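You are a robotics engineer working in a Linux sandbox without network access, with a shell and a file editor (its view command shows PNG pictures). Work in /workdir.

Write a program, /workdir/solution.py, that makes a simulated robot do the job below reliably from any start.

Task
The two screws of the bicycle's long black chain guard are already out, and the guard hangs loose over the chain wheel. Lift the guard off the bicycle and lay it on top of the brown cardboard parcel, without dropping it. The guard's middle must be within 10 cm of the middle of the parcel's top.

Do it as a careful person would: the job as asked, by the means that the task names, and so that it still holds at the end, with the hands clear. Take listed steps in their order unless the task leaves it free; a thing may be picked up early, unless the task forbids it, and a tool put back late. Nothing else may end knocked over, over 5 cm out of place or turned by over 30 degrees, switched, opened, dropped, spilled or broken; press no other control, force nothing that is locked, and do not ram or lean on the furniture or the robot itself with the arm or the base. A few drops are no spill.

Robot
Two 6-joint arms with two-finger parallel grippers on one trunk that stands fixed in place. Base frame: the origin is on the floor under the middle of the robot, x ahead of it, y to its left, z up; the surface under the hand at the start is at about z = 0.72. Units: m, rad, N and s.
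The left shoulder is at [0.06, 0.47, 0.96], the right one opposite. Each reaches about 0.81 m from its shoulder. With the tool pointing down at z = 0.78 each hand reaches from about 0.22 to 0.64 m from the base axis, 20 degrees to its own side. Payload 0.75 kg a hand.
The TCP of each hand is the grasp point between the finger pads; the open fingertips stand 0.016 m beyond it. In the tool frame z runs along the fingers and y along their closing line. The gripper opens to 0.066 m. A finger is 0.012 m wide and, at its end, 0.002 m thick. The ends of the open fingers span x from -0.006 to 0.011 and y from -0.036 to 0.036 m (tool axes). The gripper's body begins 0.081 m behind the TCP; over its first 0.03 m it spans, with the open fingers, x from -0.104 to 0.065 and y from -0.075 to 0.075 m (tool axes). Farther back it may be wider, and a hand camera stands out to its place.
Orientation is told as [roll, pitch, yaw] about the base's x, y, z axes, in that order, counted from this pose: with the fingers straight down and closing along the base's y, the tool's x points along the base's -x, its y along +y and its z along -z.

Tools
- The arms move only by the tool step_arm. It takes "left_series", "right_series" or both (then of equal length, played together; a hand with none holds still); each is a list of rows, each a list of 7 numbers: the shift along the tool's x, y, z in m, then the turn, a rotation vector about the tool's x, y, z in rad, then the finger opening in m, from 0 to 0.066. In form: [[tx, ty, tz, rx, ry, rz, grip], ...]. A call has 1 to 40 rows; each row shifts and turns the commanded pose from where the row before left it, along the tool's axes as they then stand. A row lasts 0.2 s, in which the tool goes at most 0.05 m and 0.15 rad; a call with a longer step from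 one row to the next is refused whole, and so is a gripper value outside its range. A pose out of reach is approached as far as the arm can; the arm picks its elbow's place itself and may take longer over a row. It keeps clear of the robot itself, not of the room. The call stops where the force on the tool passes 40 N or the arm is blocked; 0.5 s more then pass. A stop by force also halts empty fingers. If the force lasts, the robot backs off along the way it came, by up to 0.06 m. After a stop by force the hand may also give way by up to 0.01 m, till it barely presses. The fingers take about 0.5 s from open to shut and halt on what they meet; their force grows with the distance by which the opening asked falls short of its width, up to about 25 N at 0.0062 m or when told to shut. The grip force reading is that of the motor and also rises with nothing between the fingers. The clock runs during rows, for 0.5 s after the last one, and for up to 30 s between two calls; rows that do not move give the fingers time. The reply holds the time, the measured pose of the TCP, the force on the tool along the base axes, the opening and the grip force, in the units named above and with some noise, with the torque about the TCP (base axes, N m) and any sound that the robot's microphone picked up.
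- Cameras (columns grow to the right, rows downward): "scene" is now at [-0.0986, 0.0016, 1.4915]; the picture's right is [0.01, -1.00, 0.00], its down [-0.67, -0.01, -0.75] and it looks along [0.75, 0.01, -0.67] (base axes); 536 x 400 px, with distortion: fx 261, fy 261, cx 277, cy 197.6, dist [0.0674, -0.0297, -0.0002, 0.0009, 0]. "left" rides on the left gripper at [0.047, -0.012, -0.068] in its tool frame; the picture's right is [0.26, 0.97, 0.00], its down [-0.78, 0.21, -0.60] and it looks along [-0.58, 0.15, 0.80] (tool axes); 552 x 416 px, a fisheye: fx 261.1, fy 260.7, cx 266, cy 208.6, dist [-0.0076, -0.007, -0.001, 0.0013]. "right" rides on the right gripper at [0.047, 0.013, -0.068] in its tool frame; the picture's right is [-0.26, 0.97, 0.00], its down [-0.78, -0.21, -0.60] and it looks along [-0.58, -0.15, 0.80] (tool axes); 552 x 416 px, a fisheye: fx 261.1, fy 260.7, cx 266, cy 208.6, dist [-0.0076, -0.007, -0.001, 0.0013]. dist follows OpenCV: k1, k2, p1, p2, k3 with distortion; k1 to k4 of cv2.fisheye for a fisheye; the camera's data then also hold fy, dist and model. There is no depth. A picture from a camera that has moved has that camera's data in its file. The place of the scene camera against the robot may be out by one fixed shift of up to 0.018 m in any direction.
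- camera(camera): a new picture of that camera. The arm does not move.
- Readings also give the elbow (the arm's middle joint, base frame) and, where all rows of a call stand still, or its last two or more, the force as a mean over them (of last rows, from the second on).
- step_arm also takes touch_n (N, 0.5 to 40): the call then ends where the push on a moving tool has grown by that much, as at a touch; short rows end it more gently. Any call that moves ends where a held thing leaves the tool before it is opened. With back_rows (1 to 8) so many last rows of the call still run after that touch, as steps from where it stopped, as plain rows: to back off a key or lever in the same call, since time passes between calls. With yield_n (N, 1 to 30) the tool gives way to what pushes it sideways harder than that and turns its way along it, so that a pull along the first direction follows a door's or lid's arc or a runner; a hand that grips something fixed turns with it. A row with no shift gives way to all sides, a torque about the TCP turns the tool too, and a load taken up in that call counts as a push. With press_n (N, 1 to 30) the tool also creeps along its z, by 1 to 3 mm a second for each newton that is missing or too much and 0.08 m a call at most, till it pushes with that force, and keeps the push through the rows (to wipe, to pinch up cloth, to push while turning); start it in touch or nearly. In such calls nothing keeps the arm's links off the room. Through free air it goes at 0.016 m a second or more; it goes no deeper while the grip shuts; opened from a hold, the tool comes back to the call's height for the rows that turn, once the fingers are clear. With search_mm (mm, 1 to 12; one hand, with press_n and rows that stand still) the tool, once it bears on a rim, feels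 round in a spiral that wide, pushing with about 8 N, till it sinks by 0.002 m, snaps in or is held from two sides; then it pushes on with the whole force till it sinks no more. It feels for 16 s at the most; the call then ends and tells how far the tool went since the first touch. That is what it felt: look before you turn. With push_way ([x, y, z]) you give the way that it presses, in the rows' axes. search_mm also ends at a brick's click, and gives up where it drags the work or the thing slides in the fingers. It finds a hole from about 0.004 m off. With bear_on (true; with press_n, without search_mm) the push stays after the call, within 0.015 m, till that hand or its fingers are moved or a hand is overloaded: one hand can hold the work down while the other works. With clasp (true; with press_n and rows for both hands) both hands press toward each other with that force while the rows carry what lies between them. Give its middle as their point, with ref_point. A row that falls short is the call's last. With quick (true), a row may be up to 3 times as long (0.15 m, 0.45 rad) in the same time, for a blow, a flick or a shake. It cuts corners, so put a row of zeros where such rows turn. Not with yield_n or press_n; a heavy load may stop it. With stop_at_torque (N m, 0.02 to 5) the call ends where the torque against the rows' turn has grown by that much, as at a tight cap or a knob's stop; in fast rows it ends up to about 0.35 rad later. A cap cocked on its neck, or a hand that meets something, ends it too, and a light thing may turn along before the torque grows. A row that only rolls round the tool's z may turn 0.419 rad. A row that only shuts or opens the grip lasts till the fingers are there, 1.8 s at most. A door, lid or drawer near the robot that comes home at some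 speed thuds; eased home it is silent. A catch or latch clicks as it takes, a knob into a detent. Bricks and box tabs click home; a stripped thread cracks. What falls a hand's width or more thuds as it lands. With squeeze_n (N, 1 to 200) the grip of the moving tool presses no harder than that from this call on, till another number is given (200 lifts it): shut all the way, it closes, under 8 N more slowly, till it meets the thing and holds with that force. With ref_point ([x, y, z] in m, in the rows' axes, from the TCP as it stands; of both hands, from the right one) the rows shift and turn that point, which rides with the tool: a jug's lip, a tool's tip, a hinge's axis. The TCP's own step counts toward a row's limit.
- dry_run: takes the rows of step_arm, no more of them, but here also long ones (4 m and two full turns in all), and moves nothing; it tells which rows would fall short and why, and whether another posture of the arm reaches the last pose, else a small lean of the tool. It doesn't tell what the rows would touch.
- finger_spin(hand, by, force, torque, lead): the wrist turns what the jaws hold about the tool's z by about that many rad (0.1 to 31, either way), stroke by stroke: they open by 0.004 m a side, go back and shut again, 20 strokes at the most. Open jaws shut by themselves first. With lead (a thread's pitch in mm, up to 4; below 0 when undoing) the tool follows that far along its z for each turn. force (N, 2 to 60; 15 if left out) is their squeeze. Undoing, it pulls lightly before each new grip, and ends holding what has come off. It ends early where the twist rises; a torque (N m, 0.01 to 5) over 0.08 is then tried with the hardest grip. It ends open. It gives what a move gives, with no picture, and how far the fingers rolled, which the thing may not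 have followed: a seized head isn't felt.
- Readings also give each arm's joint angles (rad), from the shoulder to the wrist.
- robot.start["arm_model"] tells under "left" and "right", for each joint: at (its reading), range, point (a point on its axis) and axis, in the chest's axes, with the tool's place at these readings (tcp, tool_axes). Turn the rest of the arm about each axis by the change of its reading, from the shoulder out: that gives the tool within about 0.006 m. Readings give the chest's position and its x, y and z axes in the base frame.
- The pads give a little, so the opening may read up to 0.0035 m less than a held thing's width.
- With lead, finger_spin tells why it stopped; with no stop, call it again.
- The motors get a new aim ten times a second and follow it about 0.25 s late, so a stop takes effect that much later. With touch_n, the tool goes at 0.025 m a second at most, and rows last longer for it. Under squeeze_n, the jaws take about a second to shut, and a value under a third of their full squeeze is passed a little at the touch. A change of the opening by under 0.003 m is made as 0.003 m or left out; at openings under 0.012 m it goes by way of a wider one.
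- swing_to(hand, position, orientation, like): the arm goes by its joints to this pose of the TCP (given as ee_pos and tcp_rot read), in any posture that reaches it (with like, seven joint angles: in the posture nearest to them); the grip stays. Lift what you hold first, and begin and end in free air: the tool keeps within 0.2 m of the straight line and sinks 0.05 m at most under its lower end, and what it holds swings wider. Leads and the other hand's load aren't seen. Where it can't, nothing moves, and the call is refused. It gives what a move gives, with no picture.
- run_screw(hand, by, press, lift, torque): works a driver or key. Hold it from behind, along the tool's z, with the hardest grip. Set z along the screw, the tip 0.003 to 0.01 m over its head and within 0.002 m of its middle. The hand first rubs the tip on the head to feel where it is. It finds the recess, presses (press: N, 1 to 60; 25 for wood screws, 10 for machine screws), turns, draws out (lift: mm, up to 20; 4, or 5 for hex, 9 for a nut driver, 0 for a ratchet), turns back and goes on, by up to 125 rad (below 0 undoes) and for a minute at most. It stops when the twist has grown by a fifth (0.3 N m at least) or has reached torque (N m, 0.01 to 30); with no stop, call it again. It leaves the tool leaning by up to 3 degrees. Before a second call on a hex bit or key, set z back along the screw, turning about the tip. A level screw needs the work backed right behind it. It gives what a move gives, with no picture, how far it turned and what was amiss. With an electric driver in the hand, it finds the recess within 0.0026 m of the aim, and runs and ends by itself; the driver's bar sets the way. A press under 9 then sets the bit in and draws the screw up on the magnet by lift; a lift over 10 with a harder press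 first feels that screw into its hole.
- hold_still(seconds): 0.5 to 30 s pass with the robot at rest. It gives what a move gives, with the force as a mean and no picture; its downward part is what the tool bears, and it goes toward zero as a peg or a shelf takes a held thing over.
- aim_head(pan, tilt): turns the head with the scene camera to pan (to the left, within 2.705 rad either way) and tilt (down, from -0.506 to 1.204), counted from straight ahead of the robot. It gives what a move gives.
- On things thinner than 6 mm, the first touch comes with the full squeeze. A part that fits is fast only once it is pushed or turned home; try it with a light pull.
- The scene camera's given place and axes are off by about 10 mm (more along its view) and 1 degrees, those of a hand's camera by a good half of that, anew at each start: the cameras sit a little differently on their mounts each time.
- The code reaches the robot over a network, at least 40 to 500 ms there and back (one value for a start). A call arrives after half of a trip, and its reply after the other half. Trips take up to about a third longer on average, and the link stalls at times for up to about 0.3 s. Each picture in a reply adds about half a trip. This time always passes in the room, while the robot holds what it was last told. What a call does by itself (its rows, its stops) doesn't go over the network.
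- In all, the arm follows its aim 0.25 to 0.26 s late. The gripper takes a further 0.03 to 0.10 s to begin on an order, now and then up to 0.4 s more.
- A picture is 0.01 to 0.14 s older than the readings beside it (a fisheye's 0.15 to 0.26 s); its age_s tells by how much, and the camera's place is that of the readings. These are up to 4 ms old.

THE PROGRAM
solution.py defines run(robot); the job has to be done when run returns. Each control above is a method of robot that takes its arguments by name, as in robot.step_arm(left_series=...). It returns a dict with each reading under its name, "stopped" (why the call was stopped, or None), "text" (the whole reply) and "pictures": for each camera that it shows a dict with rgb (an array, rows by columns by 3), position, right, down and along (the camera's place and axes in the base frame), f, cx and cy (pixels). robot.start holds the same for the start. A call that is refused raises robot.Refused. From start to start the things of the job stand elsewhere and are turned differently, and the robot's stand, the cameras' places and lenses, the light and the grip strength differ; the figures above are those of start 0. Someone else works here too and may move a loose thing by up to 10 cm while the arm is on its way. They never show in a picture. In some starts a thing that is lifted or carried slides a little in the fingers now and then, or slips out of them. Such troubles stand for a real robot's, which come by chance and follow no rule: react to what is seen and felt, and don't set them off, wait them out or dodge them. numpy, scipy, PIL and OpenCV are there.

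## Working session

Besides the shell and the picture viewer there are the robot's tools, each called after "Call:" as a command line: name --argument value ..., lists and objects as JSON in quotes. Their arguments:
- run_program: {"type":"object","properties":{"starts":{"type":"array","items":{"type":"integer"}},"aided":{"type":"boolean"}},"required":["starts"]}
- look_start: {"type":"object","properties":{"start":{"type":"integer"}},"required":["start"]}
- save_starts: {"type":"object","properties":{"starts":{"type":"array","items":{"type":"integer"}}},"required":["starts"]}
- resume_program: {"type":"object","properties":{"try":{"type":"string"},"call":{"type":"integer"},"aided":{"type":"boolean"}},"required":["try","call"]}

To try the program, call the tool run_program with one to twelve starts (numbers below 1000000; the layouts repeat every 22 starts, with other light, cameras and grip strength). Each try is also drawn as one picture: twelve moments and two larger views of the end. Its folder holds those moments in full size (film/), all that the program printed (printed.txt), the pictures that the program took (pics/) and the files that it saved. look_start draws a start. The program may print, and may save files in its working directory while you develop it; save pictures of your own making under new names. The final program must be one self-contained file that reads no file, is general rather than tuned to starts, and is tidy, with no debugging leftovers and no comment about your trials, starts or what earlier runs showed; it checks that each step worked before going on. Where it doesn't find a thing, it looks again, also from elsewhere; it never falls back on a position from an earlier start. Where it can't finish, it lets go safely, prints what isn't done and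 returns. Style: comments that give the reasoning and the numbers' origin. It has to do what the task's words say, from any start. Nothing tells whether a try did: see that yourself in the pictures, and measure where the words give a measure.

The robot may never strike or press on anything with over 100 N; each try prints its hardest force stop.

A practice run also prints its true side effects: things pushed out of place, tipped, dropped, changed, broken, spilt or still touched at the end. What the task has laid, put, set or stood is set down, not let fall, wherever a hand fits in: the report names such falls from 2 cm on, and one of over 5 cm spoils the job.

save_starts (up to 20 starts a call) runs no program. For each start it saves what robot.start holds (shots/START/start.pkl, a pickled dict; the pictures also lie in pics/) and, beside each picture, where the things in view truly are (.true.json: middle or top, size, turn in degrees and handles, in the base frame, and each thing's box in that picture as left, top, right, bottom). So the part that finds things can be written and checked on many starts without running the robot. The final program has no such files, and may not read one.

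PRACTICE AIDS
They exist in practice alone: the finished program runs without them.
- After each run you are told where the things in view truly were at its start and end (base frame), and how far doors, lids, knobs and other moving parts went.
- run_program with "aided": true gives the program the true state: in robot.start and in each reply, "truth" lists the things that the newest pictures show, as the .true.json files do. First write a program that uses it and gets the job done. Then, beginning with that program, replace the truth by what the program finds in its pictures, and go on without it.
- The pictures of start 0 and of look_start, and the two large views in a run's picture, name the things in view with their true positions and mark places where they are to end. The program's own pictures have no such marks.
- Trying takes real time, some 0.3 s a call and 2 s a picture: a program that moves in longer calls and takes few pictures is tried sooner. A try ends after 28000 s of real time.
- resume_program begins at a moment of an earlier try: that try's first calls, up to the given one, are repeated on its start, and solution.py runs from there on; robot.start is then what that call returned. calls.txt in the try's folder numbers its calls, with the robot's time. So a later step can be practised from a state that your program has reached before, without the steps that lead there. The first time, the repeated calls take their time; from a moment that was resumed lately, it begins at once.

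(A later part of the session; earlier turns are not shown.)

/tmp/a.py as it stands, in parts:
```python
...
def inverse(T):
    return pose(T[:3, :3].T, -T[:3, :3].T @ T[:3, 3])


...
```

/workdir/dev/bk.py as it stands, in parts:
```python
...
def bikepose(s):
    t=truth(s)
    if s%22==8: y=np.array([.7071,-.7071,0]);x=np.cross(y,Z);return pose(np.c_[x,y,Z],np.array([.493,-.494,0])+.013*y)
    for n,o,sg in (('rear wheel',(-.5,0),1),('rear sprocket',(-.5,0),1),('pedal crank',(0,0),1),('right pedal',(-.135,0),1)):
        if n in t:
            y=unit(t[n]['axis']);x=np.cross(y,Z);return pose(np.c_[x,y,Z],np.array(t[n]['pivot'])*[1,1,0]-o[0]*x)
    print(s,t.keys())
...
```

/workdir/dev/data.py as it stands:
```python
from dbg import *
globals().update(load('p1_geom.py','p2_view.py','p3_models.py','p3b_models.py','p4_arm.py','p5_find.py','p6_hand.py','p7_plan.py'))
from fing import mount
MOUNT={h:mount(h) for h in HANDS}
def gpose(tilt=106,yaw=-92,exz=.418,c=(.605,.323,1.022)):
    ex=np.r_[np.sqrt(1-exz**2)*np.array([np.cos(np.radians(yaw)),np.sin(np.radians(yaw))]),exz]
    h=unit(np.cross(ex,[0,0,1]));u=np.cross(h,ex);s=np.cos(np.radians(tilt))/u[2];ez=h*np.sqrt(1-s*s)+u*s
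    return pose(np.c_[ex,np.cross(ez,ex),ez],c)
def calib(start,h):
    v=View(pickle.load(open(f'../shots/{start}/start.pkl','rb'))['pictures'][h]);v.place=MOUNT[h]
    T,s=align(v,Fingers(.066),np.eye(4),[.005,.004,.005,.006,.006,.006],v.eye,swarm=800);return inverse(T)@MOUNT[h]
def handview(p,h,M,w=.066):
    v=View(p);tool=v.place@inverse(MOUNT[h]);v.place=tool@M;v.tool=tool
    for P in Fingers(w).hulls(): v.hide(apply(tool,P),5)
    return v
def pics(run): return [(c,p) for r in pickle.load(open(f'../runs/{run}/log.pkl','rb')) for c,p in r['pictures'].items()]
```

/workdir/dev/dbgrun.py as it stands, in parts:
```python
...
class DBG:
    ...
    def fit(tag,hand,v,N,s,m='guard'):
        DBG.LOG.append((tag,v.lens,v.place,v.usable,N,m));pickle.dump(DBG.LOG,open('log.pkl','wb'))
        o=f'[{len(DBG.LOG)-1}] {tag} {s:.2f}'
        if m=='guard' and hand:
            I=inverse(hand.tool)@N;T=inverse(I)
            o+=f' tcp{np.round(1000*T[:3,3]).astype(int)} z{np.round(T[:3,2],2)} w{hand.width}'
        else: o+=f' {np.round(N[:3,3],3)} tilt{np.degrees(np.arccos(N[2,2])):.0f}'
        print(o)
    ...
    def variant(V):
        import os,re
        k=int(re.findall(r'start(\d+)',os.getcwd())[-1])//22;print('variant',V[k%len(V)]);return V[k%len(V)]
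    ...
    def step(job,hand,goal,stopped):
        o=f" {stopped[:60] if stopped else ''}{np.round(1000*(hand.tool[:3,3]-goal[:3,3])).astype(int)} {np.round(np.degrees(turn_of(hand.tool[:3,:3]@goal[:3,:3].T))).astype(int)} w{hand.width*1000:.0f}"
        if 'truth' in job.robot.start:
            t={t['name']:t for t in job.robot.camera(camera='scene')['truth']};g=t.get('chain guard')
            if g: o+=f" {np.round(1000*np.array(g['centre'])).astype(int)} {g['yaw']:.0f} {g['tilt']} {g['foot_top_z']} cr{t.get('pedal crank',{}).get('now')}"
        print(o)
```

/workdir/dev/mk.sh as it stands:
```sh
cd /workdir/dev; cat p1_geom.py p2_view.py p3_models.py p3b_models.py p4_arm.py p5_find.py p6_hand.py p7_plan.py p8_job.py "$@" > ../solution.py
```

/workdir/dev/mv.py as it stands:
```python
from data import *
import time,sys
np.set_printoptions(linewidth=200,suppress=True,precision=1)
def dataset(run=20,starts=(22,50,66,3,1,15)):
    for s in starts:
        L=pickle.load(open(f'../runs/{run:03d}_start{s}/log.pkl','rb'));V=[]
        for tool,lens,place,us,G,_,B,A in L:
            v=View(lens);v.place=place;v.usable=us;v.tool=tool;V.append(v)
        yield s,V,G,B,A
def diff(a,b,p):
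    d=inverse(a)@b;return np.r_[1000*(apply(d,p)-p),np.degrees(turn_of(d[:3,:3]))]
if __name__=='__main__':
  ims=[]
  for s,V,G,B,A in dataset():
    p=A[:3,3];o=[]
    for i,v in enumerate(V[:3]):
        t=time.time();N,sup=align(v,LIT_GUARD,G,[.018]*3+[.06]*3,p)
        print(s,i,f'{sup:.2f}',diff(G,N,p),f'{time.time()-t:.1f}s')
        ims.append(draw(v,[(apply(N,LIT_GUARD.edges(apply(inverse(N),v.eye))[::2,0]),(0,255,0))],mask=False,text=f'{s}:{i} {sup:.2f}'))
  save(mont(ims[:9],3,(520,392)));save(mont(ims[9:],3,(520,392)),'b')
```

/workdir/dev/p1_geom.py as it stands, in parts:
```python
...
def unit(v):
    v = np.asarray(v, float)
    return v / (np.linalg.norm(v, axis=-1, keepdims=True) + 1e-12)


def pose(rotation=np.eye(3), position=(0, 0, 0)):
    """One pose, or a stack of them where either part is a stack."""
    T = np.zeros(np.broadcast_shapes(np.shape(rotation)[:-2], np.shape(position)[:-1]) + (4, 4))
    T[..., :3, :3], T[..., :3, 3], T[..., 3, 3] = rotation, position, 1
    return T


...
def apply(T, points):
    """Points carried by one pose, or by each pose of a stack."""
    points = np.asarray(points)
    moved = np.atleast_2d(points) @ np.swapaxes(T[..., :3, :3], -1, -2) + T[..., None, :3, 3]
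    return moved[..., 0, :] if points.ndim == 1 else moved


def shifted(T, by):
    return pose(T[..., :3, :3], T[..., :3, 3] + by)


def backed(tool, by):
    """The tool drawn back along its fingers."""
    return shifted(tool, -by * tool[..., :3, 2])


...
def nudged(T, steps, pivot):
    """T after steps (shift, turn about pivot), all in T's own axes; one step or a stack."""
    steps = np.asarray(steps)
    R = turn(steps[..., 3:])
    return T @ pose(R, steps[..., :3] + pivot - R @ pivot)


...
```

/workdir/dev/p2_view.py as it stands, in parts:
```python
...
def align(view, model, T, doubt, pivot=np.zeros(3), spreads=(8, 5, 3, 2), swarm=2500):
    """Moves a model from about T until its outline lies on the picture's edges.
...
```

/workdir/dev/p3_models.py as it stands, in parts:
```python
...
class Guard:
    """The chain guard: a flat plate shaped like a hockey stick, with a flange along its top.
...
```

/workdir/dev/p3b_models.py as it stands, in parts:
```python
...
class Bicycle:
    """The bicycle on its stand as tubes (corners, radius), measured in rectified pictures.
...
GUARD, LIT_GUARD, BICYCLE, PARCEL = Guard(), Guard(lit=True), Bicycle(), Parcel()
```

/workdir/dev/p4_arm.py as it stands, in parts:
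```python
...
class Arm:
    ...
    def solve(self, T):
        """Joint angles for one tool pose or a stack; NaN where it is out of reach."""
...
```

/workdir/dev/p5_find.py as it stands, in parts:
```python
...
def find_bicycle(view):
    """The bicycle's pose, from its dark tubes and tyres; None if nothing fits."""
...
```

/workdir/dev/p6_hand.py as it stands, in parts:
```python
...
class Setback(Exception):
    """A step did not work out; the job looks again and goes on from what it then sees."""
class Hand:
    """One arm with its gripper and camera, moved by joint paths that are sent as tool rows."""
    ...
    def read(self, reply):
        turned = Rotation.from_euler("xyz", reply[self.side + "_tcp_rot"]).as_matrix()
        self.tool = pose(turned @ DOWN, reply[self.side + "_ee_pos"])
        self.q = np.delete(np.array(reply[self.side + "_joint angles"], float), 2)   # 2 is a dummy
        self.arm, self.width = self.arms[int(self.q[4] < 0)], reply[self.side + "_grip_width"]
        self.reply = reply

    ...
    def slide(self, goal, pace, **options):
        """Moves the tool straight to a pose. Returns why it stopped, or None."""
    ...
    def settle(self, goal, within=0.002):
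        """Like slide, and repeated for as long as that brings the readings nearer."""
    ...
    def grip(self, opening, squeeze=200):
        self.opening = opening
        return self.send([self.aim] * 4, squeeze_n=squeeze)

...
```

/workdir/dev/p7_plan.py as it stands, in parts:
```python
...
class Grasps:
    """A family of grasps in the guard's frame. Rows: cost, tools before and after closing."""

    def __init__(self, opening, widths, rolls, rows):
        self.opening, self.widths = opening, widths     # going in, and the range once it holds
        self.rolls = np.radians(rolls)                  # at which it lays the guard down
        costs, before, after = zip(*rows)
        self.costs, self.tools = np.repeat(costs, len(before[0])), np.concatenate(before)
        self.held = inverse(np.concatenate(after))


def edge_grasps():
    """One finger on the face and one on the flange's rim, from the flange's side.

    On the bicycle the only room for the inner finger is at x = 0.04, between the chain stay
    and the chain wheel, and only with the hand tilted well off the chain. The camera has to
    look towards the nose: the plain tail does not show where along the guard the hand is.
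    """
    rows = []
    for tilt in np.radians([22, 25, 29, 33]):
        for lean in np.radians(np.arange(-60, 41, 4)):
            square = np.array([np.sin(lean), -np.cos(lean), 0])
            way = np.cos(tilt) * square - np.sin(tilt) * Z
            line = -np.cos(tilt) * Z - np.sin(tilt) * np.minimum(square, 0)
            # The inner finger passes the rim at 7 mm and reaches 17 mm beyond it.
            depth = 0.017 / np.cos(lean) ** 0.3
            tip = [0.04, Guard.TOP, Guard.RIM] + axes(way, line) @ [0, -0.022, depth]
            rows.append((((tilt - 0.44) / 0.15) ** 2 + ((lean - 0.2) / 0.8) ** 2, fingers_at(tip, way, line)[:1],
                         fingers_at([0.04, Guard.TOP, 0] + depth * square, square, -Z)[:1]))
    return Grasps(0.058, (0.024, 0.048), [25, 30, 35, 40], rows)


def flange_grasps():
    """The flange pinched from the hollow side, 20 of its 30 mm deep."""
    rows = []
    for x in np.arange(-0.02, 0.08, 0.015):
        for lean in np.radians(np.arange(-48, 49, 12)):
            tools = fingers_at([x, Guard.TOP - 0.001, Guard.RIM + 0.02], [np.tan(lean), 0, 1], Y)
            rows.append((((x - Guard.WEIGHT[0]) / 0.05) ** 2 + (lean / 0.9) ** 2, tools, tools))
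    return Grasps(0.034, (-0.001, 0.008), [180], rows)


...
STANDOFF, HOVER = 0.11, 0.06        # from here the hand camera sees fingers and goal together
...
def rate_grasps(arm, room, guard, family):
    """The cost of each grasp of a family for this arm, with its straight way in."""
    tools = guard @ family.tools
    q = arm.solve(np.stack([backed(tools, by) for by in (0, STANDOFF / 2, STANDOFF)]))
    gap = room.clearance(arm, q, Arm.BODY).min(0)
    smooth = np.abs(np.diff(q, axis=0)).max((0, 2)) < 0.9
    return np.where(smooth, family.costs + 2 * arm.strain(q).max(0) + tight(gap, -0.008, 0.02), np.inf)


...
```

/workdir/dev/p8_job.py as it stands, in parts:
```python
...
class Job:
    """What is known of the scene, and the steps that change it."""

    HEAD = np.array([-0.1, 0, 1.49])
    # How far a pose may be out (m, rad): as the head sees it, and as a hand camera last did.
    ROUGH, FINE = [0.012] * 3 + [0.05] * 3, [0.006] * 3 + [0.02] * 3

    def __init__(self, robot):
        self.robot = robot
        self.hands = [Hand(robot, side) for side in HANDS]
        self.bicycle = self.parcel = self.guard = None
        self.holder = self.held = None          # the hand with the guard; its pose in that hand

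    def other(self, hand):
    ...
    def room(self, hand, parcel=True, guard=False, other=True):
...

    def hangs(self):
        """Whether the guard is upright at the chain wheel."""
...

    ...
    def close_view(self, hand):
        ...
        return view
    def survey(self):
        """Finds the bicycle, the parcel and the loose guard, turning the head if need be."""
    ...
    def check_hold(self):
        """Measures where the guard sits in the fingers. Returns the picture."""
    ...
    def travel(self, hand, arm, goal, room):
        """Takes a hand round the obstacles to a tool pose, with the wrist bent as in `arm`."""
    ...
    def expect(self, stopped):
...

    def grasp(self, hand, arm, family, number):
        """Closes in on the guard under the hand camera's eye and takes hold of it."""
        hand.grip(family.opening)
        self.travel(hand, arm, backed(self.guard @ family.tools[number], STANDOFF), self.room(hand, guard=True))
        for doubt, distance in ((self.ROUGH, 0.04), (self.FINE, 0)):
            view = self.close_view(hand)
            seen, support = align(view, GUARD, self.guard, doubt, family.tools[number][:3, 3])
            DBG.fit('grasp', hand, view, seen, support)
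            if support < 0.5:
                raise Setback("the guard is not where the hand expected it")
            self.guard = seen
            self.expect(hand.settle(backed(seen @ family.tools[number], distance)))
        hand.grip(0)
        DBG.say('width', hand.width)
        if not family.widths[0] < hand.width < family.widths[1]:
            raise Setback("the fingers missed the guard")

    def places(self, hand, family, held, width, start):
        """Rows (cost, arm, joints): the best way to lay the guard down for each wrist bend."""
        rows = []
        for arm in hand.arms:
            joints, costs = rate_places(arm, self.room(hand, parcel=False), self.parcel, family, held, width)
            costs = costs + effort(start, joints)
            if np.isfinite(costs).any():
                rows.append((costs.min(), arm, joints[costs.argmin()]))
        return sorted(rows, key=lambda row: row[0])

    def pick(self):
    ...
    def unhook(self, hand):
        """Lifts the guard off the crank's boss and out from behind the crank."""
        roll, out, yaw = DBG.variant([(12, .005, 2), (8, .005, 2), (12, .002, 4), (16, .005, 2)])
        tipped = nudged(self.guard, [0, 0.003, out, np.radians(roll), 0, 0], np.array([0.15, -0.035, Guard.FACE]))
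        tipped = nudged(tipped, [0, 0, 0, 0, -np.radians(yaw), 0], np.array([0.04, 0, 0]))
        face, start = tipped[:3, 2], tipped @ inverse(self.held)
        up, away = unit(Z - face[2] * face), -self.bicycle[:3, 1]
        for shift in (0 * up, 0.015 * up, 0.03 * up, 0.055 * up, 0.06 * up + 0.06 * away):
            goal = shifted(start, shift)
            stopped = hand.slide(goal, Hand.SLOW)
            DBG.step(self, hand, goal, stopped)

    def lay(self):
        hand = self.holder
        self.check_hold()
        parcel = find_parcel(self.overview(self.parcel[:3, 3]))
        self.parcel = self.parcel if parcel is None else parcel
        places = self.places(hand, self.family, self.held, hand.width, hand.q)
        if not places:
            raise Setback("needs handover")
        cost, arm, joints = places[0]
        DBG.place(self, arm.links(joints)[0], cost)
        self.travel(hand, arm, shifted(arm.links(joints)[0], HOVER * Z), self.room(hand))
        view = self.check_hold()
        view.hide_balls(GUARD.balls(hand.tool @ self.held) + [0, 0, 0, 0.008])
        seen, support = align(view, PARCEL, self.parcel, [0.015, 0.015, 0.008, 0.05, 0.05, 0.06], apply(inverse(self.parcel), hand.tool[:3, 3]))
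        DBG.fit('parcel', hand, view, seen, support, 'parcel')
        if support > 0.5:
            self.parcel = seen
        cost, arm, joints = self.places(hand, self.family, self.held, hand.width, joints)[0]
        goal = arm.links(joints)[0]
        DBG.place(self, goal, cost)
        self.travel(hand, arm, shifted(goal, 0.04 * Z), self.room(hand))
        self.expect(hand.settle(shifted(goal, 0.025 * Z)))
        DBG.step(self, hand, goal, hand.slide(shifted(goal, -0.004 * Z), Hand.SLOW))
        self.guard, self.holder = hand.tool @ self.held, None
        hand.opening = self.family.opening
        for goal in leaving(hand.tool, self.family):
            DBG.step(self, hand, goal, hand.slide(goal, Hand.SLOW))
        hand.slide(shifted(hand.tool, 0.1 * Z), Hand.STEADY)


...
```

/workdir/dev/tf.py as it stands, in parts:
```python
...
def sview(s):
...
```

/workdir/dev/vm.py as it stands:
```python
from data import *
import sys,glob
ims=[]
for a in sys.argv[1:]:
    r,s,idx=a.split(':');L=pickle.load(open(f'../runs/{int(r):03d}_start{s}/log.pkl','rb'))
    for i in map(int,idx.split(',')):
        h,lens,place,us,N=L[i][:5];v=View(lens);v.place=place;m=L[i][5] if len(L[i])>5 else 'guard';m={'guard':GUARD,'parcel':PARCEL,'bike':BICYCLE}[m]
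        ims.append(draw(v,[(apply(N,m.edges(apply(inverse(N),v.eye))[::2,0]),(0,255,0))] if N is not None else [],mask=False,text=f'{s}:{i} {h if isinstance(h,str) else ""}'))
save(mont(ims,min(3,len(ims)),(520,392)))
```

View /workdir/pics/a.jpg

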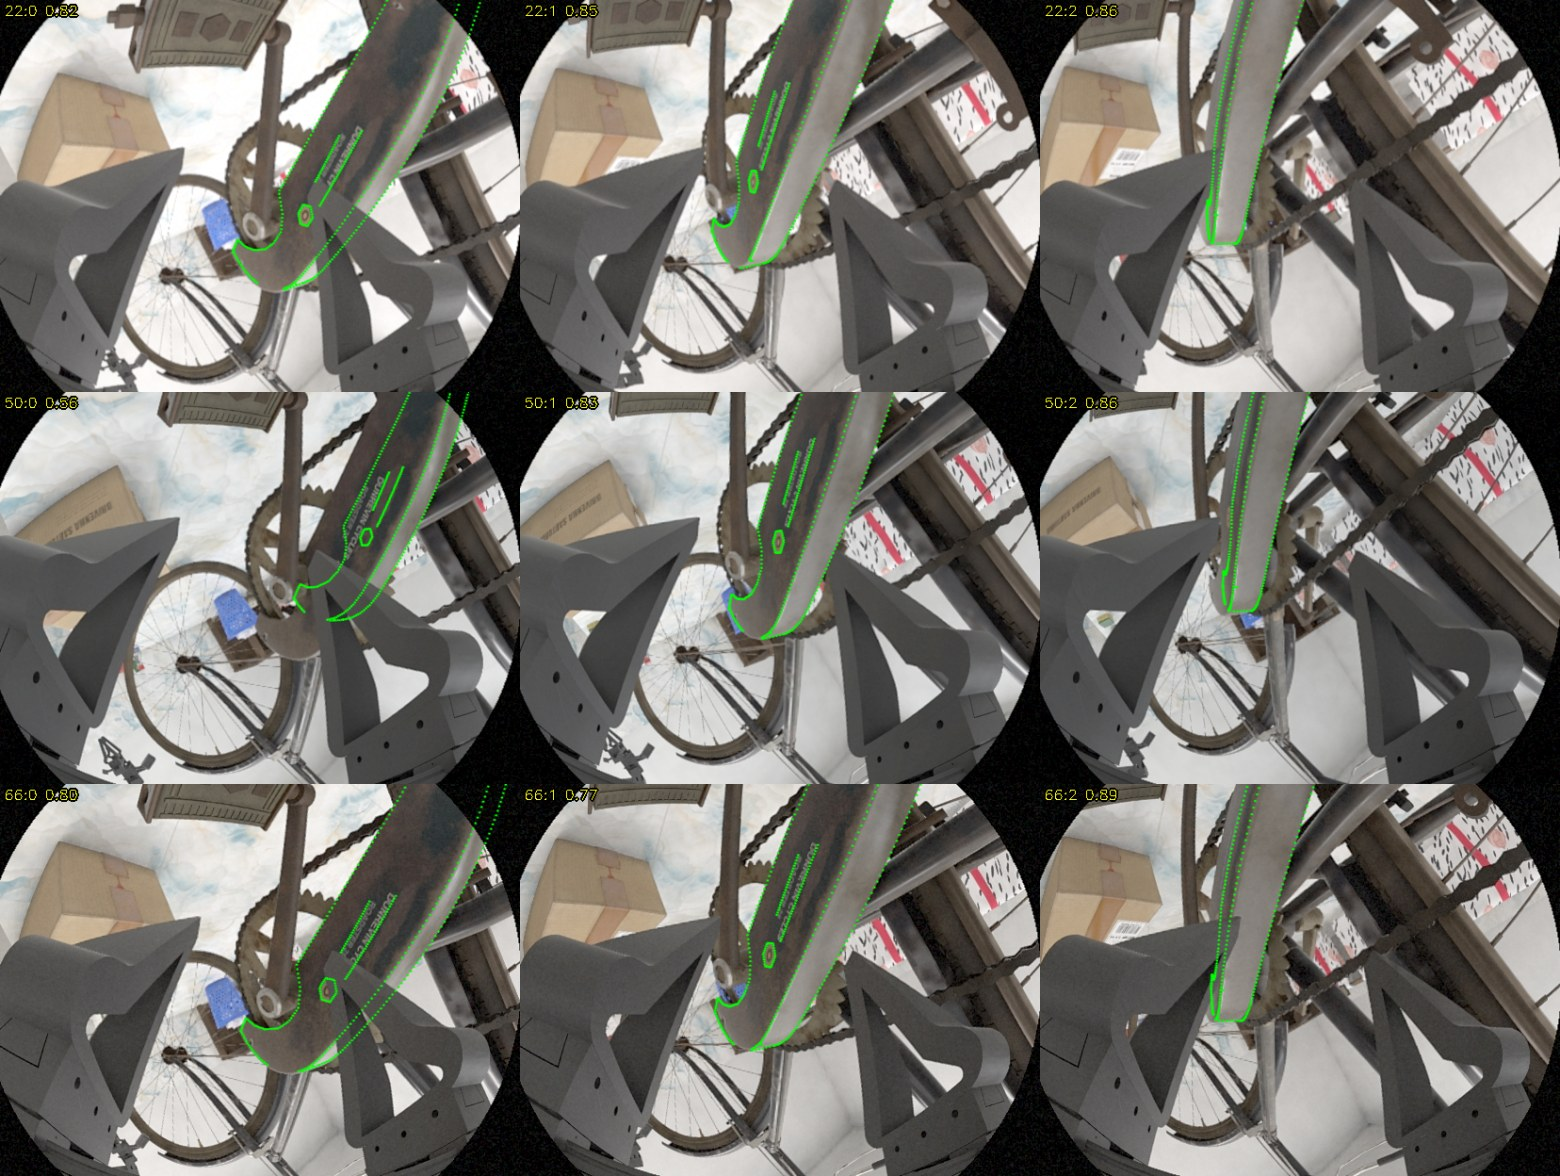

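```bash
cd /workdir/dev; cat tf.py; cat > tg2.py <<'EOF'
from tf import *
from mv import diff
p=np.array([.04,.05,0]);R=[]
for s in (22,28,0,3,1,15,5,7,9,12,19,25,31,36):
    v=sview(s);B=find_bicycle(v);G=bikepose(s)@Bicycle.HANGING;G0=B@Bicycle.HANGING
    a,sa=align(v,GUARD,G0,[0.012] * 3 + [0.06, 0.04, 0.04], swarm=1200);b,sb=align(v,LIT_GUARD,G0,[0.012] * 3 + [0.04, 0.03, 0.03], swarm=1200)
    print(s,diff(G,G0,p),f'{sa:.2f}',diff(G,a,p),f'{sb:.2f}',diff(G,b,p))
EOF
python3 tg2.py
```

```text
from bk import *
import time
def sview(s):
    st=pickle.load(open(f'../shots/{s}/start.pkl','rb'));v=View(st['pictures']['scene'])
    for h in HANDS:
        a=Arm(h);c,r=a.balls(np.delete(st[h+'_joint angles'],2),a.gripper(.066));v.hide_balls(np.c_[c,r+.015])
    v.hide(np.array([[x,y,.9] for x in (.02,.17) for y in np.linspace(-.58,.58,9)]),3)
    return v
if __name__=='__main__':
  ims=[]
  for s in map(int,sys.argv[1:]):
    v=sview(s);t0=time.time();B=find_bicycle(v);t1=time.time();P=find_parcel(v);t2=time.time()
    Bt=bikepose(s);t=truth(s)['parcel']
    if B is None or P is None: print(s,'none',B is None,P is None);continue
    D=inverse(Bt)@B;G,sg=align(v,GUARD,B@Bicycle.HANGING,[.012,.012,.012,.04,.03,.03],swarm=1000)
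    print(s,'bike',np.round(D[:2,3]*1000),np.round(np.degrees(turn_of(D[:3,:3])[2]),1),'parcel',np.round(1000*(P[:2,3]-t['centre'][:2])),round((np.degrees(np.arctan2(P[1,0],P[0,0]))-t['yaw']+90)%180-90),'guard',round(sg,2),np.round(1000*(G[:3,3]-truth(s)['chain guard']['centre'])),'t',round(t1-t0,1),round(t2-t1,1))
    ims.append(draw(v,[(BICYCLE.balls(B)[::2,:3],(0,255,0)),(apply(P,PARCEL.edges(apply(inverse(P),v.eye))[::2,0]),(255,0,0)),(apply(G,GUARD.edges(apply(inverse(G),v.eye))[::3,0]),(0,0,255))],text=str(s)))
  save(mont(ims[:9],3))
22 [-16.7  -7.2 -48.   -0.8  -1.7   0.5] 0.75 [-14.6  -6.4 -39.   -0.8  -0.6   0.2] 0.82 [-15.8  -7.6 -39.4   0.1  -1.1   0.5]
28 [ 2.2  1.1  6.7  0.1  0.2 -0.1] 0.76 [  8.3   2.2 -10.1   0.5  -0.1   0.4] 0.78 [ 9.2  2.9 -7.5  1.   0.2  0.1]
0 [-2.5  6.7 17.3  0.1  0.1 -0. ] 0.74 [ 3.4  8.3  0.6  0.4 -0.   0.4] 0.82 [3.9 8.3 1.5 0.7 0.  0.3]
3 [-10.3  -0.8 -18.1   0.    0.   -0. ] 0.79 [  0.2   5.6 -35.1   0.2  -0.2  -0.2] 0.83 [  0.5   5.4 -33.7   0.8  -0.2  -0.3]
1 [ 6.3 -4.7 -5.3 -0.1 -0.3  0.1] 0.74 [  9.9   3.5 -18.3  -0.6  -0.2  -0.1] 0.81 [  9.4   3.5 -17.1   0.5  -0.4   0. ]
15 [ 3.8 -0.6  3.8  0.1  0.2 -0.1] 0.72 [  5.1 -10.1  -3.5   1.   -0.2   0.6] 0.81 [  5.4 -10.5  -2.9   1.2  -0.    0.5]
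5 [-23.4  10.8  -1.6   1.    2.2  -0.7] 0.79 [-27.4  15.2  -4.5   0.6   1.4  -0.6] 0.81 [-27.8  15.2  -3.5   1.4   1.3  -0.7]
7 [-6.5  5.5  7.5  0.3  0.7 -0.2] 0.80 [ 3.8  8.2 -3.2  1.2  1.4  0.3] 0.86 [ 3.7  9.5 -1.5  1.5  1.3  0.2]
9 [-8.1  5.2  3.9  0.2  0.3 -0.1] 0.77 [-3.   7.1 -7.8  0.5  0.6  0.5] 0.79 [-2.2  6.8 -6.4  1.   0.7  0.3]
12 [ 1.6  2.1  9.   0.4  0.9 -0.3] 0.80 [7.  5.5 2.2 0.  1.4 0.3] 0.83 [7.  5.7 3.1 0.9 1.4 0.3]
19 [-16.    7.4  -1.   -0.2  -0.5   0.1] 0.76 [-10.    4.1  -8.7   0.6  -0.5   0.1] 0.83 [-9.3  4.3 -7.7  0.8 -0.4  0.1]
25 [-2.8  3.2  5.9  0.2  0.5 -0.2] 0.76 [ 1.8  5.3 -4.1  0.5  0.5 -0.1] 0.81 [ 2.3  4.7 -3.4  1.1  0.5 -0.1]
31 [-5.1  4.9  7.5  0.2  0.4 -0.1] 0.76 [-1.5  2.2  0.9  0.7  0.8  0.4] 0.82 [-0.7  1.6  1.8  1.1  0.9  0.3]
36 [-25.1  20.6  26.4   0.5   1.   -0.3] 0.80 [-12.9  26.7   9.6   0.6   1.   -0.3] 0.85 [-12.6  26.8  10.5   1.3   1.   -0.4]
```

```bash
cd /workdir/dev; python3 - <<'EOF'
s=open('p7_plan.py').read()
s=s.replace('''    def __init__(self, opening, widths, rolls, rows):
        self.opening, self.widths = opening, widths     # going in, and the range once it holds
''','''    def __init__(self, opening, widths, rolls, looks, rows):
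        self.opening, self.widths = opening, widths     # going in, and the range once it holds
        self.looks = pose(position=looks)               # where the tool stops to look on its way in
''')
s=s.replace('''Grasps(0.058, (0.024, 0.048), [25, 30, 35, 40], rows)''','''Grasps(0.058, (0.024, 0.048), [25, 30, 35, 40], [[0, -0.06, -0.1], [0, 0, -0.055], [0, 0, -0.022]], rows)''')
s=s.replace('''Grasps(0.034, (-0.001, 0.008), [180], rows)''','''Grasps(0.034, (-0.001, 0.008), [180], [[0, 0, -0.11], [0, 0, -0.04]], rows)''')
s=s.replace('''    q = arm.solve(np.stack([backed(tools, by) for by in (0, STANDOFF / 2, STANDOFF)]))
''','''    q = arm.solve(np.stack([tools @ look for look in family.looks] + [tools]))
''')
open('p7_plan.py','w').write(s)
s=open('p8_job.py').read()
a=s.index('    def grasp(');b=s.index('    def places(')
s=s[:a]+'''    def sight(self, hand, doubt, pivot):
        """Corrects the guard's pose by a hand-camera picture. Returns how far it was out."""
        view = self.close_view(hand)
        seen, support = align(view, LIT_GUARD if self.hangs() else GUARD, self.guard, doubt, pivot)
        DBG.fit('grasp', hand, view, seen, support, 'lit' if self.hangs() else 'guard')
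        if support < 0.6:
            return np.inf
        out, hangs, self.guard = np.linalg.norm(apply(seen, pivot) - apply(self.guard, pivot)), self.hangs(), seen
        if hangs:
            self.bicycle = shifted(self.bicycle, apply(seen, pivot) - apply(self.bicycle @ Bicycle.HANGING, pivot))
        return out

    def grasp(self, hand, arm, family, number):
        """Closes in on the guard under the hand camera's eye and takes hold of it."""
        tool, (first, *later) = family.tools[number], family.looks
        hand.grip(family.opening)
        self.travel(hand, arm, self.guard @ tool @ first, self.room(hand, guard=True))
        for _ in range(4):
            out = self.sight(hand, self.ROUGH, tool[:3, 3])
            if out < 0.012:
                break
            self.expect(hand.settle(backed(self.guard @ tool @ first, 0.02 * np.isinf(out))))
        else:
            raise Setback("the guard is not where the hand expected it")
        for look in later:
            self.expect(hand.settle(self.guard @ tool @ look))
            if self.sight(hand, self.FINE, tool[:3, 3]) > 0.012:
                raise Setback("the guard is not where the hand expected it")
        self.expect(hand.settle(self.guard @ tool))
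        hand.grip(0)
        DBG.step(self, hand, hand.tool, None)
        if not family.widths[0] < hand.width < family.widths[1]:
            raise Setback("the fingers missed the guard")

'''+s[b:]
s=s.replace("ROUGH, FINE = [0.012] * 3 + [0.05] * 3, [0.006] * 3 + [0.02] * 3","ROUGH, FINE = [0.018] * 3 + [0.05] * 3, [0.003] * 3 + [0.01] * 3")
a=s.index('        roll, out, yaw = DBG');b=s.index('    def lay(')
s=s[:a]+'''        roll, out, yaw, lift = DBG.variant([(12, .005, 2, .012), (8, .002, 2, .012), (12, 0, 2, .015), (6, 0, 3, .008)])
        tipped = nudged(self.guard, [0, 0.003, out, np.radians(roll), 0, 0], np.array([0.15, -0.035, Guard.FACE]))
        tipped = nudged(tipped, [0, 0, 0, 0, -np.radians(yaw), 0], np.array([0.04, 0, 0]))
        face, start = tipped[:3, 2], tipped @ inverse(self.held)
        up, away = unit(Z - face[2] * face), -self.bicycle[:3, 1]
        for shift in (lift * up, 0.03 * up, 0.055 * up, 0.06 * up + 0.06 * away):
            goal = shifted(start, shift)
            stopped = hand.slide(goal, Hand.SLOW)
            DBG.step(self, hand, goal, stopped)

'''+s[b:]
open('p8_job.py','w').write(s)
s=open('dbgrun.py').read()
s=s.replace("if m=='guard' and hand:","if m!='parcel' and hand:").replace(" z{np.round(T[:3,2],2)} w{hand.width}"," z{np.round(100*T[:3,2]).astype(int)}")
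open('dbgrun.py','w').write(s)
s=open('vm.py').read()
s=s.replace("{'guard':GUARD,","{'guard':GUARD,'lit':LIT_GUARD,")
open('vm.py','w').write(s)
EOF
cat > e14.py <<'EOF'
def run(robot):
    job = Job(robot)
    try:
        job.survey()
        job.pick()
        job.check_hold()
    except Setback as why:
        print(why)
EOF
sh mk.sh dbgrun.py e14.py
```

```text
(no output)
```

Call:
run_program --starts '[0,22,44,66]' --aided true

```text
start 0: the program ran to its end; ended at 46 s after 28 calls; force stops 0; side effects: chain guard is still touched; picture: runs/021_start0/film.png
truly, at the start (base frame, m): chain guard middle [0.605, 0.323, 1.022], turned -92.0 degrees; parcel middle [0.441, -0.056, 0.795], turned 61.0 degrees; rear guard bracket middle [0.599, 0.437, 1.11], turned to 0.0 degrees (shut 0.0, open 0.0); right pedal middle [0.512, 0.332, 0.942], turned to 0.0 degrees (shut 0.0, open 360.0); front wheel middle [0.622, -0.421, 1.063], turned to -0.6 degrees (shut 0.0, open 360.0); rear sprocket middle [0.615, 0.697, 1.112], turned to -2.3 degrees (shut 0.0, open 360.0); rear brake stirrup middle [0.659, 0.342, 1.053], slid to -0.0 (shut 0.0, open 0.004); rear wheel middle [0.662, 0.697, 1.112], turned to 0.0 degrees (shut 0.0, open 360.0); flat screwdriver middle [0.406, -0.474, 0.731], turned -30.0 degrees
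truly, at the end (base frame, m): chain guard middle [0.513, 0.319, 1.083], turned -94.0 degrees; parcel middle [0.441, -0.056, 0.795], turned 61.0 degrees; rear guard bracket middle [0.598, 0.438, 1.11], turned to -0.0 degrees (shut 0.0, open 0.0); rear brake stirrup middle [0.658, 0.342, 1.053], slid to -0.0 (shut 0.0, open 0.004); pedal crank middle [0.648, 0.197, 1.058], turned to -39.8 degrees (shut 0.0, open 360.0); right pedal middle [0.512, 0.229, 0.883], turned to 0.0 degrees (shut 0.0, open 360.0); front wheel middle [0.621, -0.421, 1.062], turned to -0.6 degrees (shut 0.0, open 360.0); long brake rod middle [0.638, 0.015, 1.268], slid to -0.0 (shut -0.001, open 0.005); bicycle middle [0.66, 0.424, 1.339], turned -90.0 degrees; left pedal middle [0.81, 0.165, 1.233], turned to 0.0 degrees (shut 0.0, open 360.0); rear sprocket middle [0.614, 0.697, 1.112], turned to -95.5 degrees (shut 0.0, open 360.0); flat screwdriver middle [0.406, -0.474, 0.731], turned -30.0 degrees; rear wheel middle [0.661, 0.697, 1.112], turned to -0.0 degrees (shut 0.0, open 360.0); stand catch middle [0.579, 0.732, 1.092], turned to -0.0 degrees (shut 0.0, open 90.0)
truly, parts that move: rear guard bracket turns from 0 (shut) to 0 (open) degrees: 0 at the start, 0 to 0 on the way, -0 at the end; right pedal turns from 0 (shut) to 360 (open) degrees: 0 at the start, 0 to 0 on the way, 0 at the end; front wheel turns from 0 (shut) to 360 (open) degrees: -0.6 at the start, -0.6 to -0.6 on the way, -0.6 at the end; rear sprocket turns from 0 (shut) to 360 (open) degrees: -2.3 at the start, -95.5 to -2.3 on the way, -95.5 at the end; rear brake stirrup slides from 0 (shut) to 4 (open) mm: -0 at the start, -0 to -0 on the way, -0 at the end; rear wheel turns from 0 (shut) to 360 (open) degrees: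 0 at the start, 0 to 0 on the way, -0 at the end; pedal crank turns from 0 (shut) to 360 (open) degrees: -1 at the start, -39.8 to -1 on the way, -39.8 at the end; long brake rod slides from -1 (shut) to 5 (open) mm: -0 at the start, -0 to -0 on the way, -0 at the end
pick left 1 40 [1.5 2. ]
[0] grasp 0.84 tcp[ 51 119 105] z[ -4 -91 -42]
[1] grasp 0.84 tcp[ 45 110 103] z[ -7 -91 -42]
[2] grasp 0.83 tcp[46 94 26] z[ -6 -90 -43]
[3] grasp 0.76 tcp[44 67 16] z[ -6 -90 -43]
 [0 0 0] [0 0 0] w40 [ 605  323 1021] -92 107 [0.865, 1.178] cr-1.4
variant (12, 0.005, 2, 0.012)
 [  8   6 -11] [0 1 0] w30 [ 603  327 1022] -95 123 [0.871, 1.172] cr-39.8
 [-5 -6  1] [0 0 0] w30 [ 582  315 1050] -94 123 [0.905, 1.195] cr-39.8
 [-2 -2 -1] [0 0 0] w30 [ 573  317 1070] -94 123 [0.925, 1.215] cr-39.8
 [0 0 7] [ 0 -1  0] w30 [ 513  319 1083] -94 124 [0.938, 1.227] cr-39.8
[4] hold 0.76 tcp[45 59  0] z[  -4 -100    5]

start 22: the program ran to its end; ended at 50 s after 29 calls; force stops 0; side effects: chain guard is still touched; picture: runs/021_start22/film.png
truly, at the start (base frame, m): chain guard middle [0.605, 0.323, 1.022], turned -92.0 degrees; parcel middle [0.441, -0.056, 0.795], turned 61.0 degrees; rear guard bracket middle [0.599, 0.437, 1.11], turned to 0.0 degrees (shut 0.0, open 0.0); right pedal middle [0.512, 0.332, 0.942], turned to 0.0 degrees (shut 0.0, open 360.0); front wheel middle [0.622, -0.421, 1.063], turned to -0.6 degrees (shut 0.0, open 360.0); rear sprocket middle [0.615, 0.697, 1.112], turned to -2.3 degrees (shut 0.0, open 360.0); rear brake stirrup middle [0.659, 0.342, 1.053], slid to -0.0 (shut 0.0, open 0.004); rear wheel middle [0.662, 0.697, 1.112], turned to 0.0 degrees (shut 0.0, open 360.0); flat screwdriver middle [0.406,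 -0.474, 0.731], turned -30.0 degrees
truly, at the end (base frame, m): chain guard middle [0.521, 0.327, 1.088], turned -93.0 degrees; parcel middle [0.441, -0.056, 0.795], turned 61.0 degrees; rear brake stirrup middle [0.659, 0.342, 1.053], slid to -0.0 (shut 0.0, open 0.004); pedal crank middle [0.648, 0.197, 1.058], turned to -18.2 degrees (shut 0.0, open 360.0); right pedal middle [0.512, 0.291, 0.907], turned to 0.0 degrees (shut 0.0, open 360.0); front wheel middle [0.621, -0.421, 1.062], turned to -0.6 degrees (shut 0.0, open 360.0); bicycle middle [0.661, 0.424, 1.34], turned -90.0 degrees; long brake rod middle [0.638, 0.015, 1.269], slid to -0.0 (shut -0.001, open 0.005); left pedal middle [0.811, 0.103, 1.209], turned to 0.0 degrees (shut 0.0, open 360.0); rear sprocket middle [0.614, 0.697, 1.112], turned to -43.6 degrees (shut 0.0, open 360.0); rear wheel middle [0.661, 0.697, 1.112], turned to 0.0 degrees (shut 0.0, open 360.0); flat screwdriver middle [0.406, -0.474, 0.731], turned -30.0 degrees; stand catch middle [0.58, 0.731, 1.092], turned to -0.0 degrees (shut 0.0, open 90.0)
truly, parts that move: rear guard bracket turns from 0 (shut) to 0 (open) degrees: 0 at the start, 0 to 0 on the way, -0 at the end; right pedal turns from 0 (shut) to 360 (open) degrees: 0 at the start, 0 to 0 on the way, 0 at the end; front wheel turns from 0 (shut) to 360 (open) degrees: -0.6 at the start, -0.6 to -0.6 on the way, -0.6 at the end; rear sprocket turns from 0 (shut) to 360 (open) degrees: -2.3 at the start, -43.6 to -2.3 on the way, -43.6 at the end; rear brake stirrup slides from 0 (shut) to 4 (open) mm: -0 at the start, -0 to -0 on the way, -0 at the end; rear wheel turns from 0 (shut) to 360 (open) degrees: 0 at the start, 0 to 0 on the way, 0 at the end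; pedal crank turns from 0 (shut) to 360 (open) degrees: -1 at the start, -18.2 to -1 on the way, -18.2 at the end; long brake rod slides from -1 (shut) to 5 (open) mm: -0 at the start, -0 to -0 on the way, -0 at the end
pick left 1 42 [1.5 1.8]
[0] grasp 0.87 tcp[ 17 108  60] z[  7 -91 -41]
[1] grasp 0.87 tcp[ 36 109 105] z[  6 -90 -42]
[2] grasp 0.80 tcp[40 94 28] z[  7 -90 -42]
[3] grasp 0.76 tcp[42 65 14] z[  6 -90 -42]
 [0 0 0] [0 0 0] w40 [ 605  323 1021] -92 107 [0.865, 1.178] cr-1.7
variant (8, 0.002, 2, 0.012)
 [  9   3 -13] [0 0 1] w29 [ 607  325 1022] -95 116 [0.869, 1.175] cr-16.3
 [-5 -3  0] [ 0  1 -1] w29 [ 587  323 1055] -93 120 [0.92, 1.19] cr-18.2
 [-3 -1  1] [0 0 0] w29 [ 580  324 1079] -93 121 [0.945, 1.214] cr-18.2
 [0 0 4] [0 0 0] w29 [ 522  327 1088] -93 121 [0.952, 1.223] cr-18.2
[4] hold 0.70 tcp[44 56  1] z[ 15 -99   6]

start 44: the program ran to its end; ended at 47 s after 28 calls; force stops 0; side effects: chain guard is still touched; picture: runs/021_start44/film.png
truly, at the start (base frame, m): chain guard middle [0.605, 0.323, 1.022], turned -92.0 degrees; parcel middle [0.441, -0.056, 0.795], turned 61.0 degrees; rear guard bracket middle [0.599, 0.437, 1.11], turned to 0.0 degrees (shut 0.0, open 0.0); right pedal middle [0.512, 0.332, 0.942], turned to 0.0 degrees (shut 0.0, open 360.0); front wheel middle [0.622, -0.421, 1.063], turned to -0.6 degrees (shut 0.0, open 360.0); rear sprocket middle [0.615, 0.697, 1.112], turned to -2.3 degrees (shut 0.0, open 360.0); rear brake stirrup middle [0.659, 0.342, 1.053], slid to -0.0 (shut 0.0, open 0.004); rear wheel middle [0.662, 0.697, 1.112], turned to 0.0 degrees (shut 0.0, open 360.0); flat screwdriver middle [0.406, -0.474, 0.731], turned -30.0 degrees
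truly, at the end (base frame, m): chain guard middle [0.516, 0.321, 1.083], turned -93.0 degrees; parcel middle [0.441, -0.056, 0.795], turned 61.0 degrees; rear brake stirrup middle [0.658, 0.342, 1.053], slid to -0.0 (shut 0.0, open 0.004); pedal crank middle [0.648, 0.197, 1.058], turned to -25.5 degrees (shut 0.0, open 360.0); right pedal middle [0.512, 0.271, 0.896], turned to 0.0 degrees (shut 0.0, open 360.0); front wheel middle [0.621, -0.421, 1.062], turned to -0.6 degrees (shut 0.0, open 360.0); long brake rod middle [0.637, 0.015, 1.269], slid to -0.0 (shut -0.001, open 0.005); bicycle middle [0.66, 0.424, 1.34], turned -90.0 degrees; left pedal middle [0.809, 0.123, 1.22], turned to 0.0 degrees (shut 0.0, open 360.0); rear sprocket middle [0.614, 0.697, 1.112], turned to -61.3 degrees (shut 0.0, open 360.0); flat screwdriver middle [0.406, -0.474, 0.731], turned -30.0 degrees; rear wheel middle [0.661, 0.697, 1.112], turned to 0.0 degrees (shut 0.0, open 360.0)
truly, parts that move: rear guard bracket turns from 0 (shut) to 0 (open) degrees: 0 at the start, 0 to 0 on the way, -0 at the end; right pedal turns from 0 (shut) to 360 (open) degrees: 0 at the start, 0 to 0 on the way, 0 at the end; front wheel turns from 0 (shut) to 360 (open) degrees: -0.6 at the start, -0.6 to -0.6 on the way, -0.6 at the end; rear sprocket turns from 0 (shut) to 360 (open) degrees: -2.3 at the start, -61.3 to -2.3 on the way, -61.3 at the end; rear brake stirrup slides from 0 (shut) to 4 (open) mm: -0 at the start, -0 to -0 on the way, -0 at the end; rear wheel turns from 0 (shut) to 360 (open) degrees: 0 at the start, 0 to 0 on the way, 0 at the end; pedal crank turns from 0 (shut) to 360 (open) degrees: -1 at the start, -25.5 to -1 on the way, -25.5 at the end; long brake rod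 slides from -1 (shut) to 5 (open) mm: -0 at the start, -0 to -0 on the way, -0 at the end
pick left 1 41 [1.5 1.9]
[0] grasp 0.86 tcp[ 47  98 110] z[  3 -90 -43]
[1] grasp 0.86 tcp[ 43 112 101] z[  0 -91 -42]
[2] grasp 0.78 tcp[43 94 25] z[  0 -90 -43]
[3] grasp 0.74 tcp[43 66 15] z[  0 -91 -42]
 [0 0 0] [0 0 0] w40 [ 605  323 1022] -92 107 [0.865, 1.178] cr-1.3
variant (12, 0, 2, 0.015)
 [ 12   5 -12] [0 0 0] w31 [ 607  326 1023] -95 119 [0.873, 1.173] cr-18.6
 [-7 -3  1] [0 1 0] w30 [ 583  320 1050] -93 121 [0.912, 1.189] cr-25.5
 [-3 -1 -1] [0 1 0] w30 [ 576  320 1071] -93 122 [0.934, 1.209] cr-25.5
 [-2  0  6] [0 0 0] w30 [ 516  321 1083] -93 123 [0.945, 1.221] cr-25.5
[4] hold 0.81 tcp[45 60  1] z[   6 -100    1]

start 66: the program ran to its end; ended at 56 s after 28 calls; force stops 0; side effects: chain guard is still touched; picture: runs/021_start66/film.png
truly, at the start (base frame, m): chain guard middle [0.605, 0.323, 1.022], turned -92.0 degrees; parcel middle [0.441, -0.056, 0.795], turned 61.0 degrees; rear guard bracket middle [0.599, 0.437, 1.11], turned to 0.0 degrees (shut 0.0, open 0.0); right pedal middle [0.512, 0.332, 0.942], turned to 0.0 degrees (shut 0.0, open 360.0); front wheel middle [0.622, -0.421, 1.063], turned to -0.6 degrees (shut 0.0, open 360.0); rear sprocket middle [0.615, 0.697, 1.112], turned to -2.3 degrees (shut 0.0, open 360.0); rear brake stirrup middle [0.659, 0.342, 1.053], slid to -0.0 (shut 0.0, open 0.004); rear wheel middle [0.662, 0.697, 1.112], turned to 0.0 degrees (shut 0.0, open 360.0); flat screwdriver middle [0.406, -0.474, 0.731], turned -30.0 degrees
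truly, at the end (base frame, m): chain guard middle [0.525, 0.33, 1.09], turned -92.0 degrees; parcel middle [0.441, -0.056, 0.795], turned 61.0 degrees; rear brake stirrup middle [0.659, 0.342, 1.053], slid to -0.0 (shut 0.0, open 0.004); pedal crank middle [0.649, 0.197, 1.058], turned to -10.6 degrees (shut 0.0, open 360.0); right pedal middle [0.512, 0.31, 0.921], turned to 0.0 degrees (shut 0.0, open 360.0); front wheel middle [0.622, -0.421, 1.062], turned to -0.6 degrees (shut 0.0, open 360.0); bicycle middle [0.662, 0.424, 1.34], turned -90.0 degrees; long brake rod middle [0.639, 0.015, 1.269], slid to -0.0 (shut -0.001, open 0.005); left pedal middle [0.811, 0.084, 1.195], turned to 0.0 degrees (shut 0.0, open 360.0); rear sprocket middle [0.615, 0.697, 1.113], turned to -25.4 degrees (shut 0.0, open 360.0); rear wheel middle [0.662, 0.697, 1.112], turned to 0.0 degrees (shut 0.0, open 360.0); flat screwdriver middle [0.406, -0.474, 0.731], turned -30.0 degrees; stand catch middle [0.58, 0.731, 1.092], turned to -0.0 degrees (shut 0.0, open 90.0)
truly, parts that move: rear guard bracket turns from 0 (shut) to 0 (open) degrees: 0 at the start, 0 to 0 on the way, -0 at the end; right pedal turns from 0 (shut) to 360 (open) degrees: 0 at the start, 0 to 0 on the way, 0 at the end; front wheel turns from 0 (shut) to 360 (open) degrees: -0.6 at the start, -0.6 to -0.6 on the way, -0.6 at the end; rear sprocket turns from 0 (shut) to 360 (open) degrees: -2.3 at the start, -25.4 to -2.3 on the way, -25.4 at the end; rear brake stirrup slides from 0 (shut) to 4 (open) mm: -0 at the start, -0 to -0 on the way, -0 at the end; rear wheel turns from 0 (shut) to 360 (open) degrees: 0 at the start, 0 to 0 on the way, 0 at the end; pedal crank turns from 0 (shut) to 360 (open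) degrees: -1 at the start, -10.6 to -1 on the way, -10.6 at the end; long brake rod slides from -1 (shut) to 5 (open) mm: -0 at the start, -0 to -0 on the way, -0 at the end
pick left 1 42 [1.4 1.8]
[0] grasp 0.76 tcp[30 96 59] z[  8 -91 -41]
[1] grasp 0.92 tcp[ 37 112 105] z[  8 -90 -43]
[2] grasp 0.81 tcp[39 94 28] z[  6 -91 -42]
[3] grasp 0.78 tcp[41 64 15] z[  6 -91 -42]
 [0 0 0] [0 0 0] w40 [ 605  323 1021] -92 107 [0.865, 1.178] cr-1.8
variant (6, 0, 3, 0.008)
 [  6   2 -10] [0 1 1] w30 [ 605  324 1022] -93 111 [0.866, 1.177] cr-8.4
 [-3 -2 -2] [ 1  1 -1] w29 [ 594  326 1054] -93 118 [0.924, 1.185] cr-10.6
 [-2 -1  0] [ 0  0 -1] w29 [ 586  326 1081] -93 119 [0.95, 1.212] cr-10.6
 [-1  1  5] [ 0 -1  0] w29 [ 525  330 1090] -92 119 [0.956, 1.223] cr-10.6
[4] hold 0.78 tcp[44 58  2] z[ 16 -99   2]
```

```bash
cd /workdir/dev; python3 vm.py 21:22:2,3,4 21:0:2,3,4
```

```text
(no output)
```

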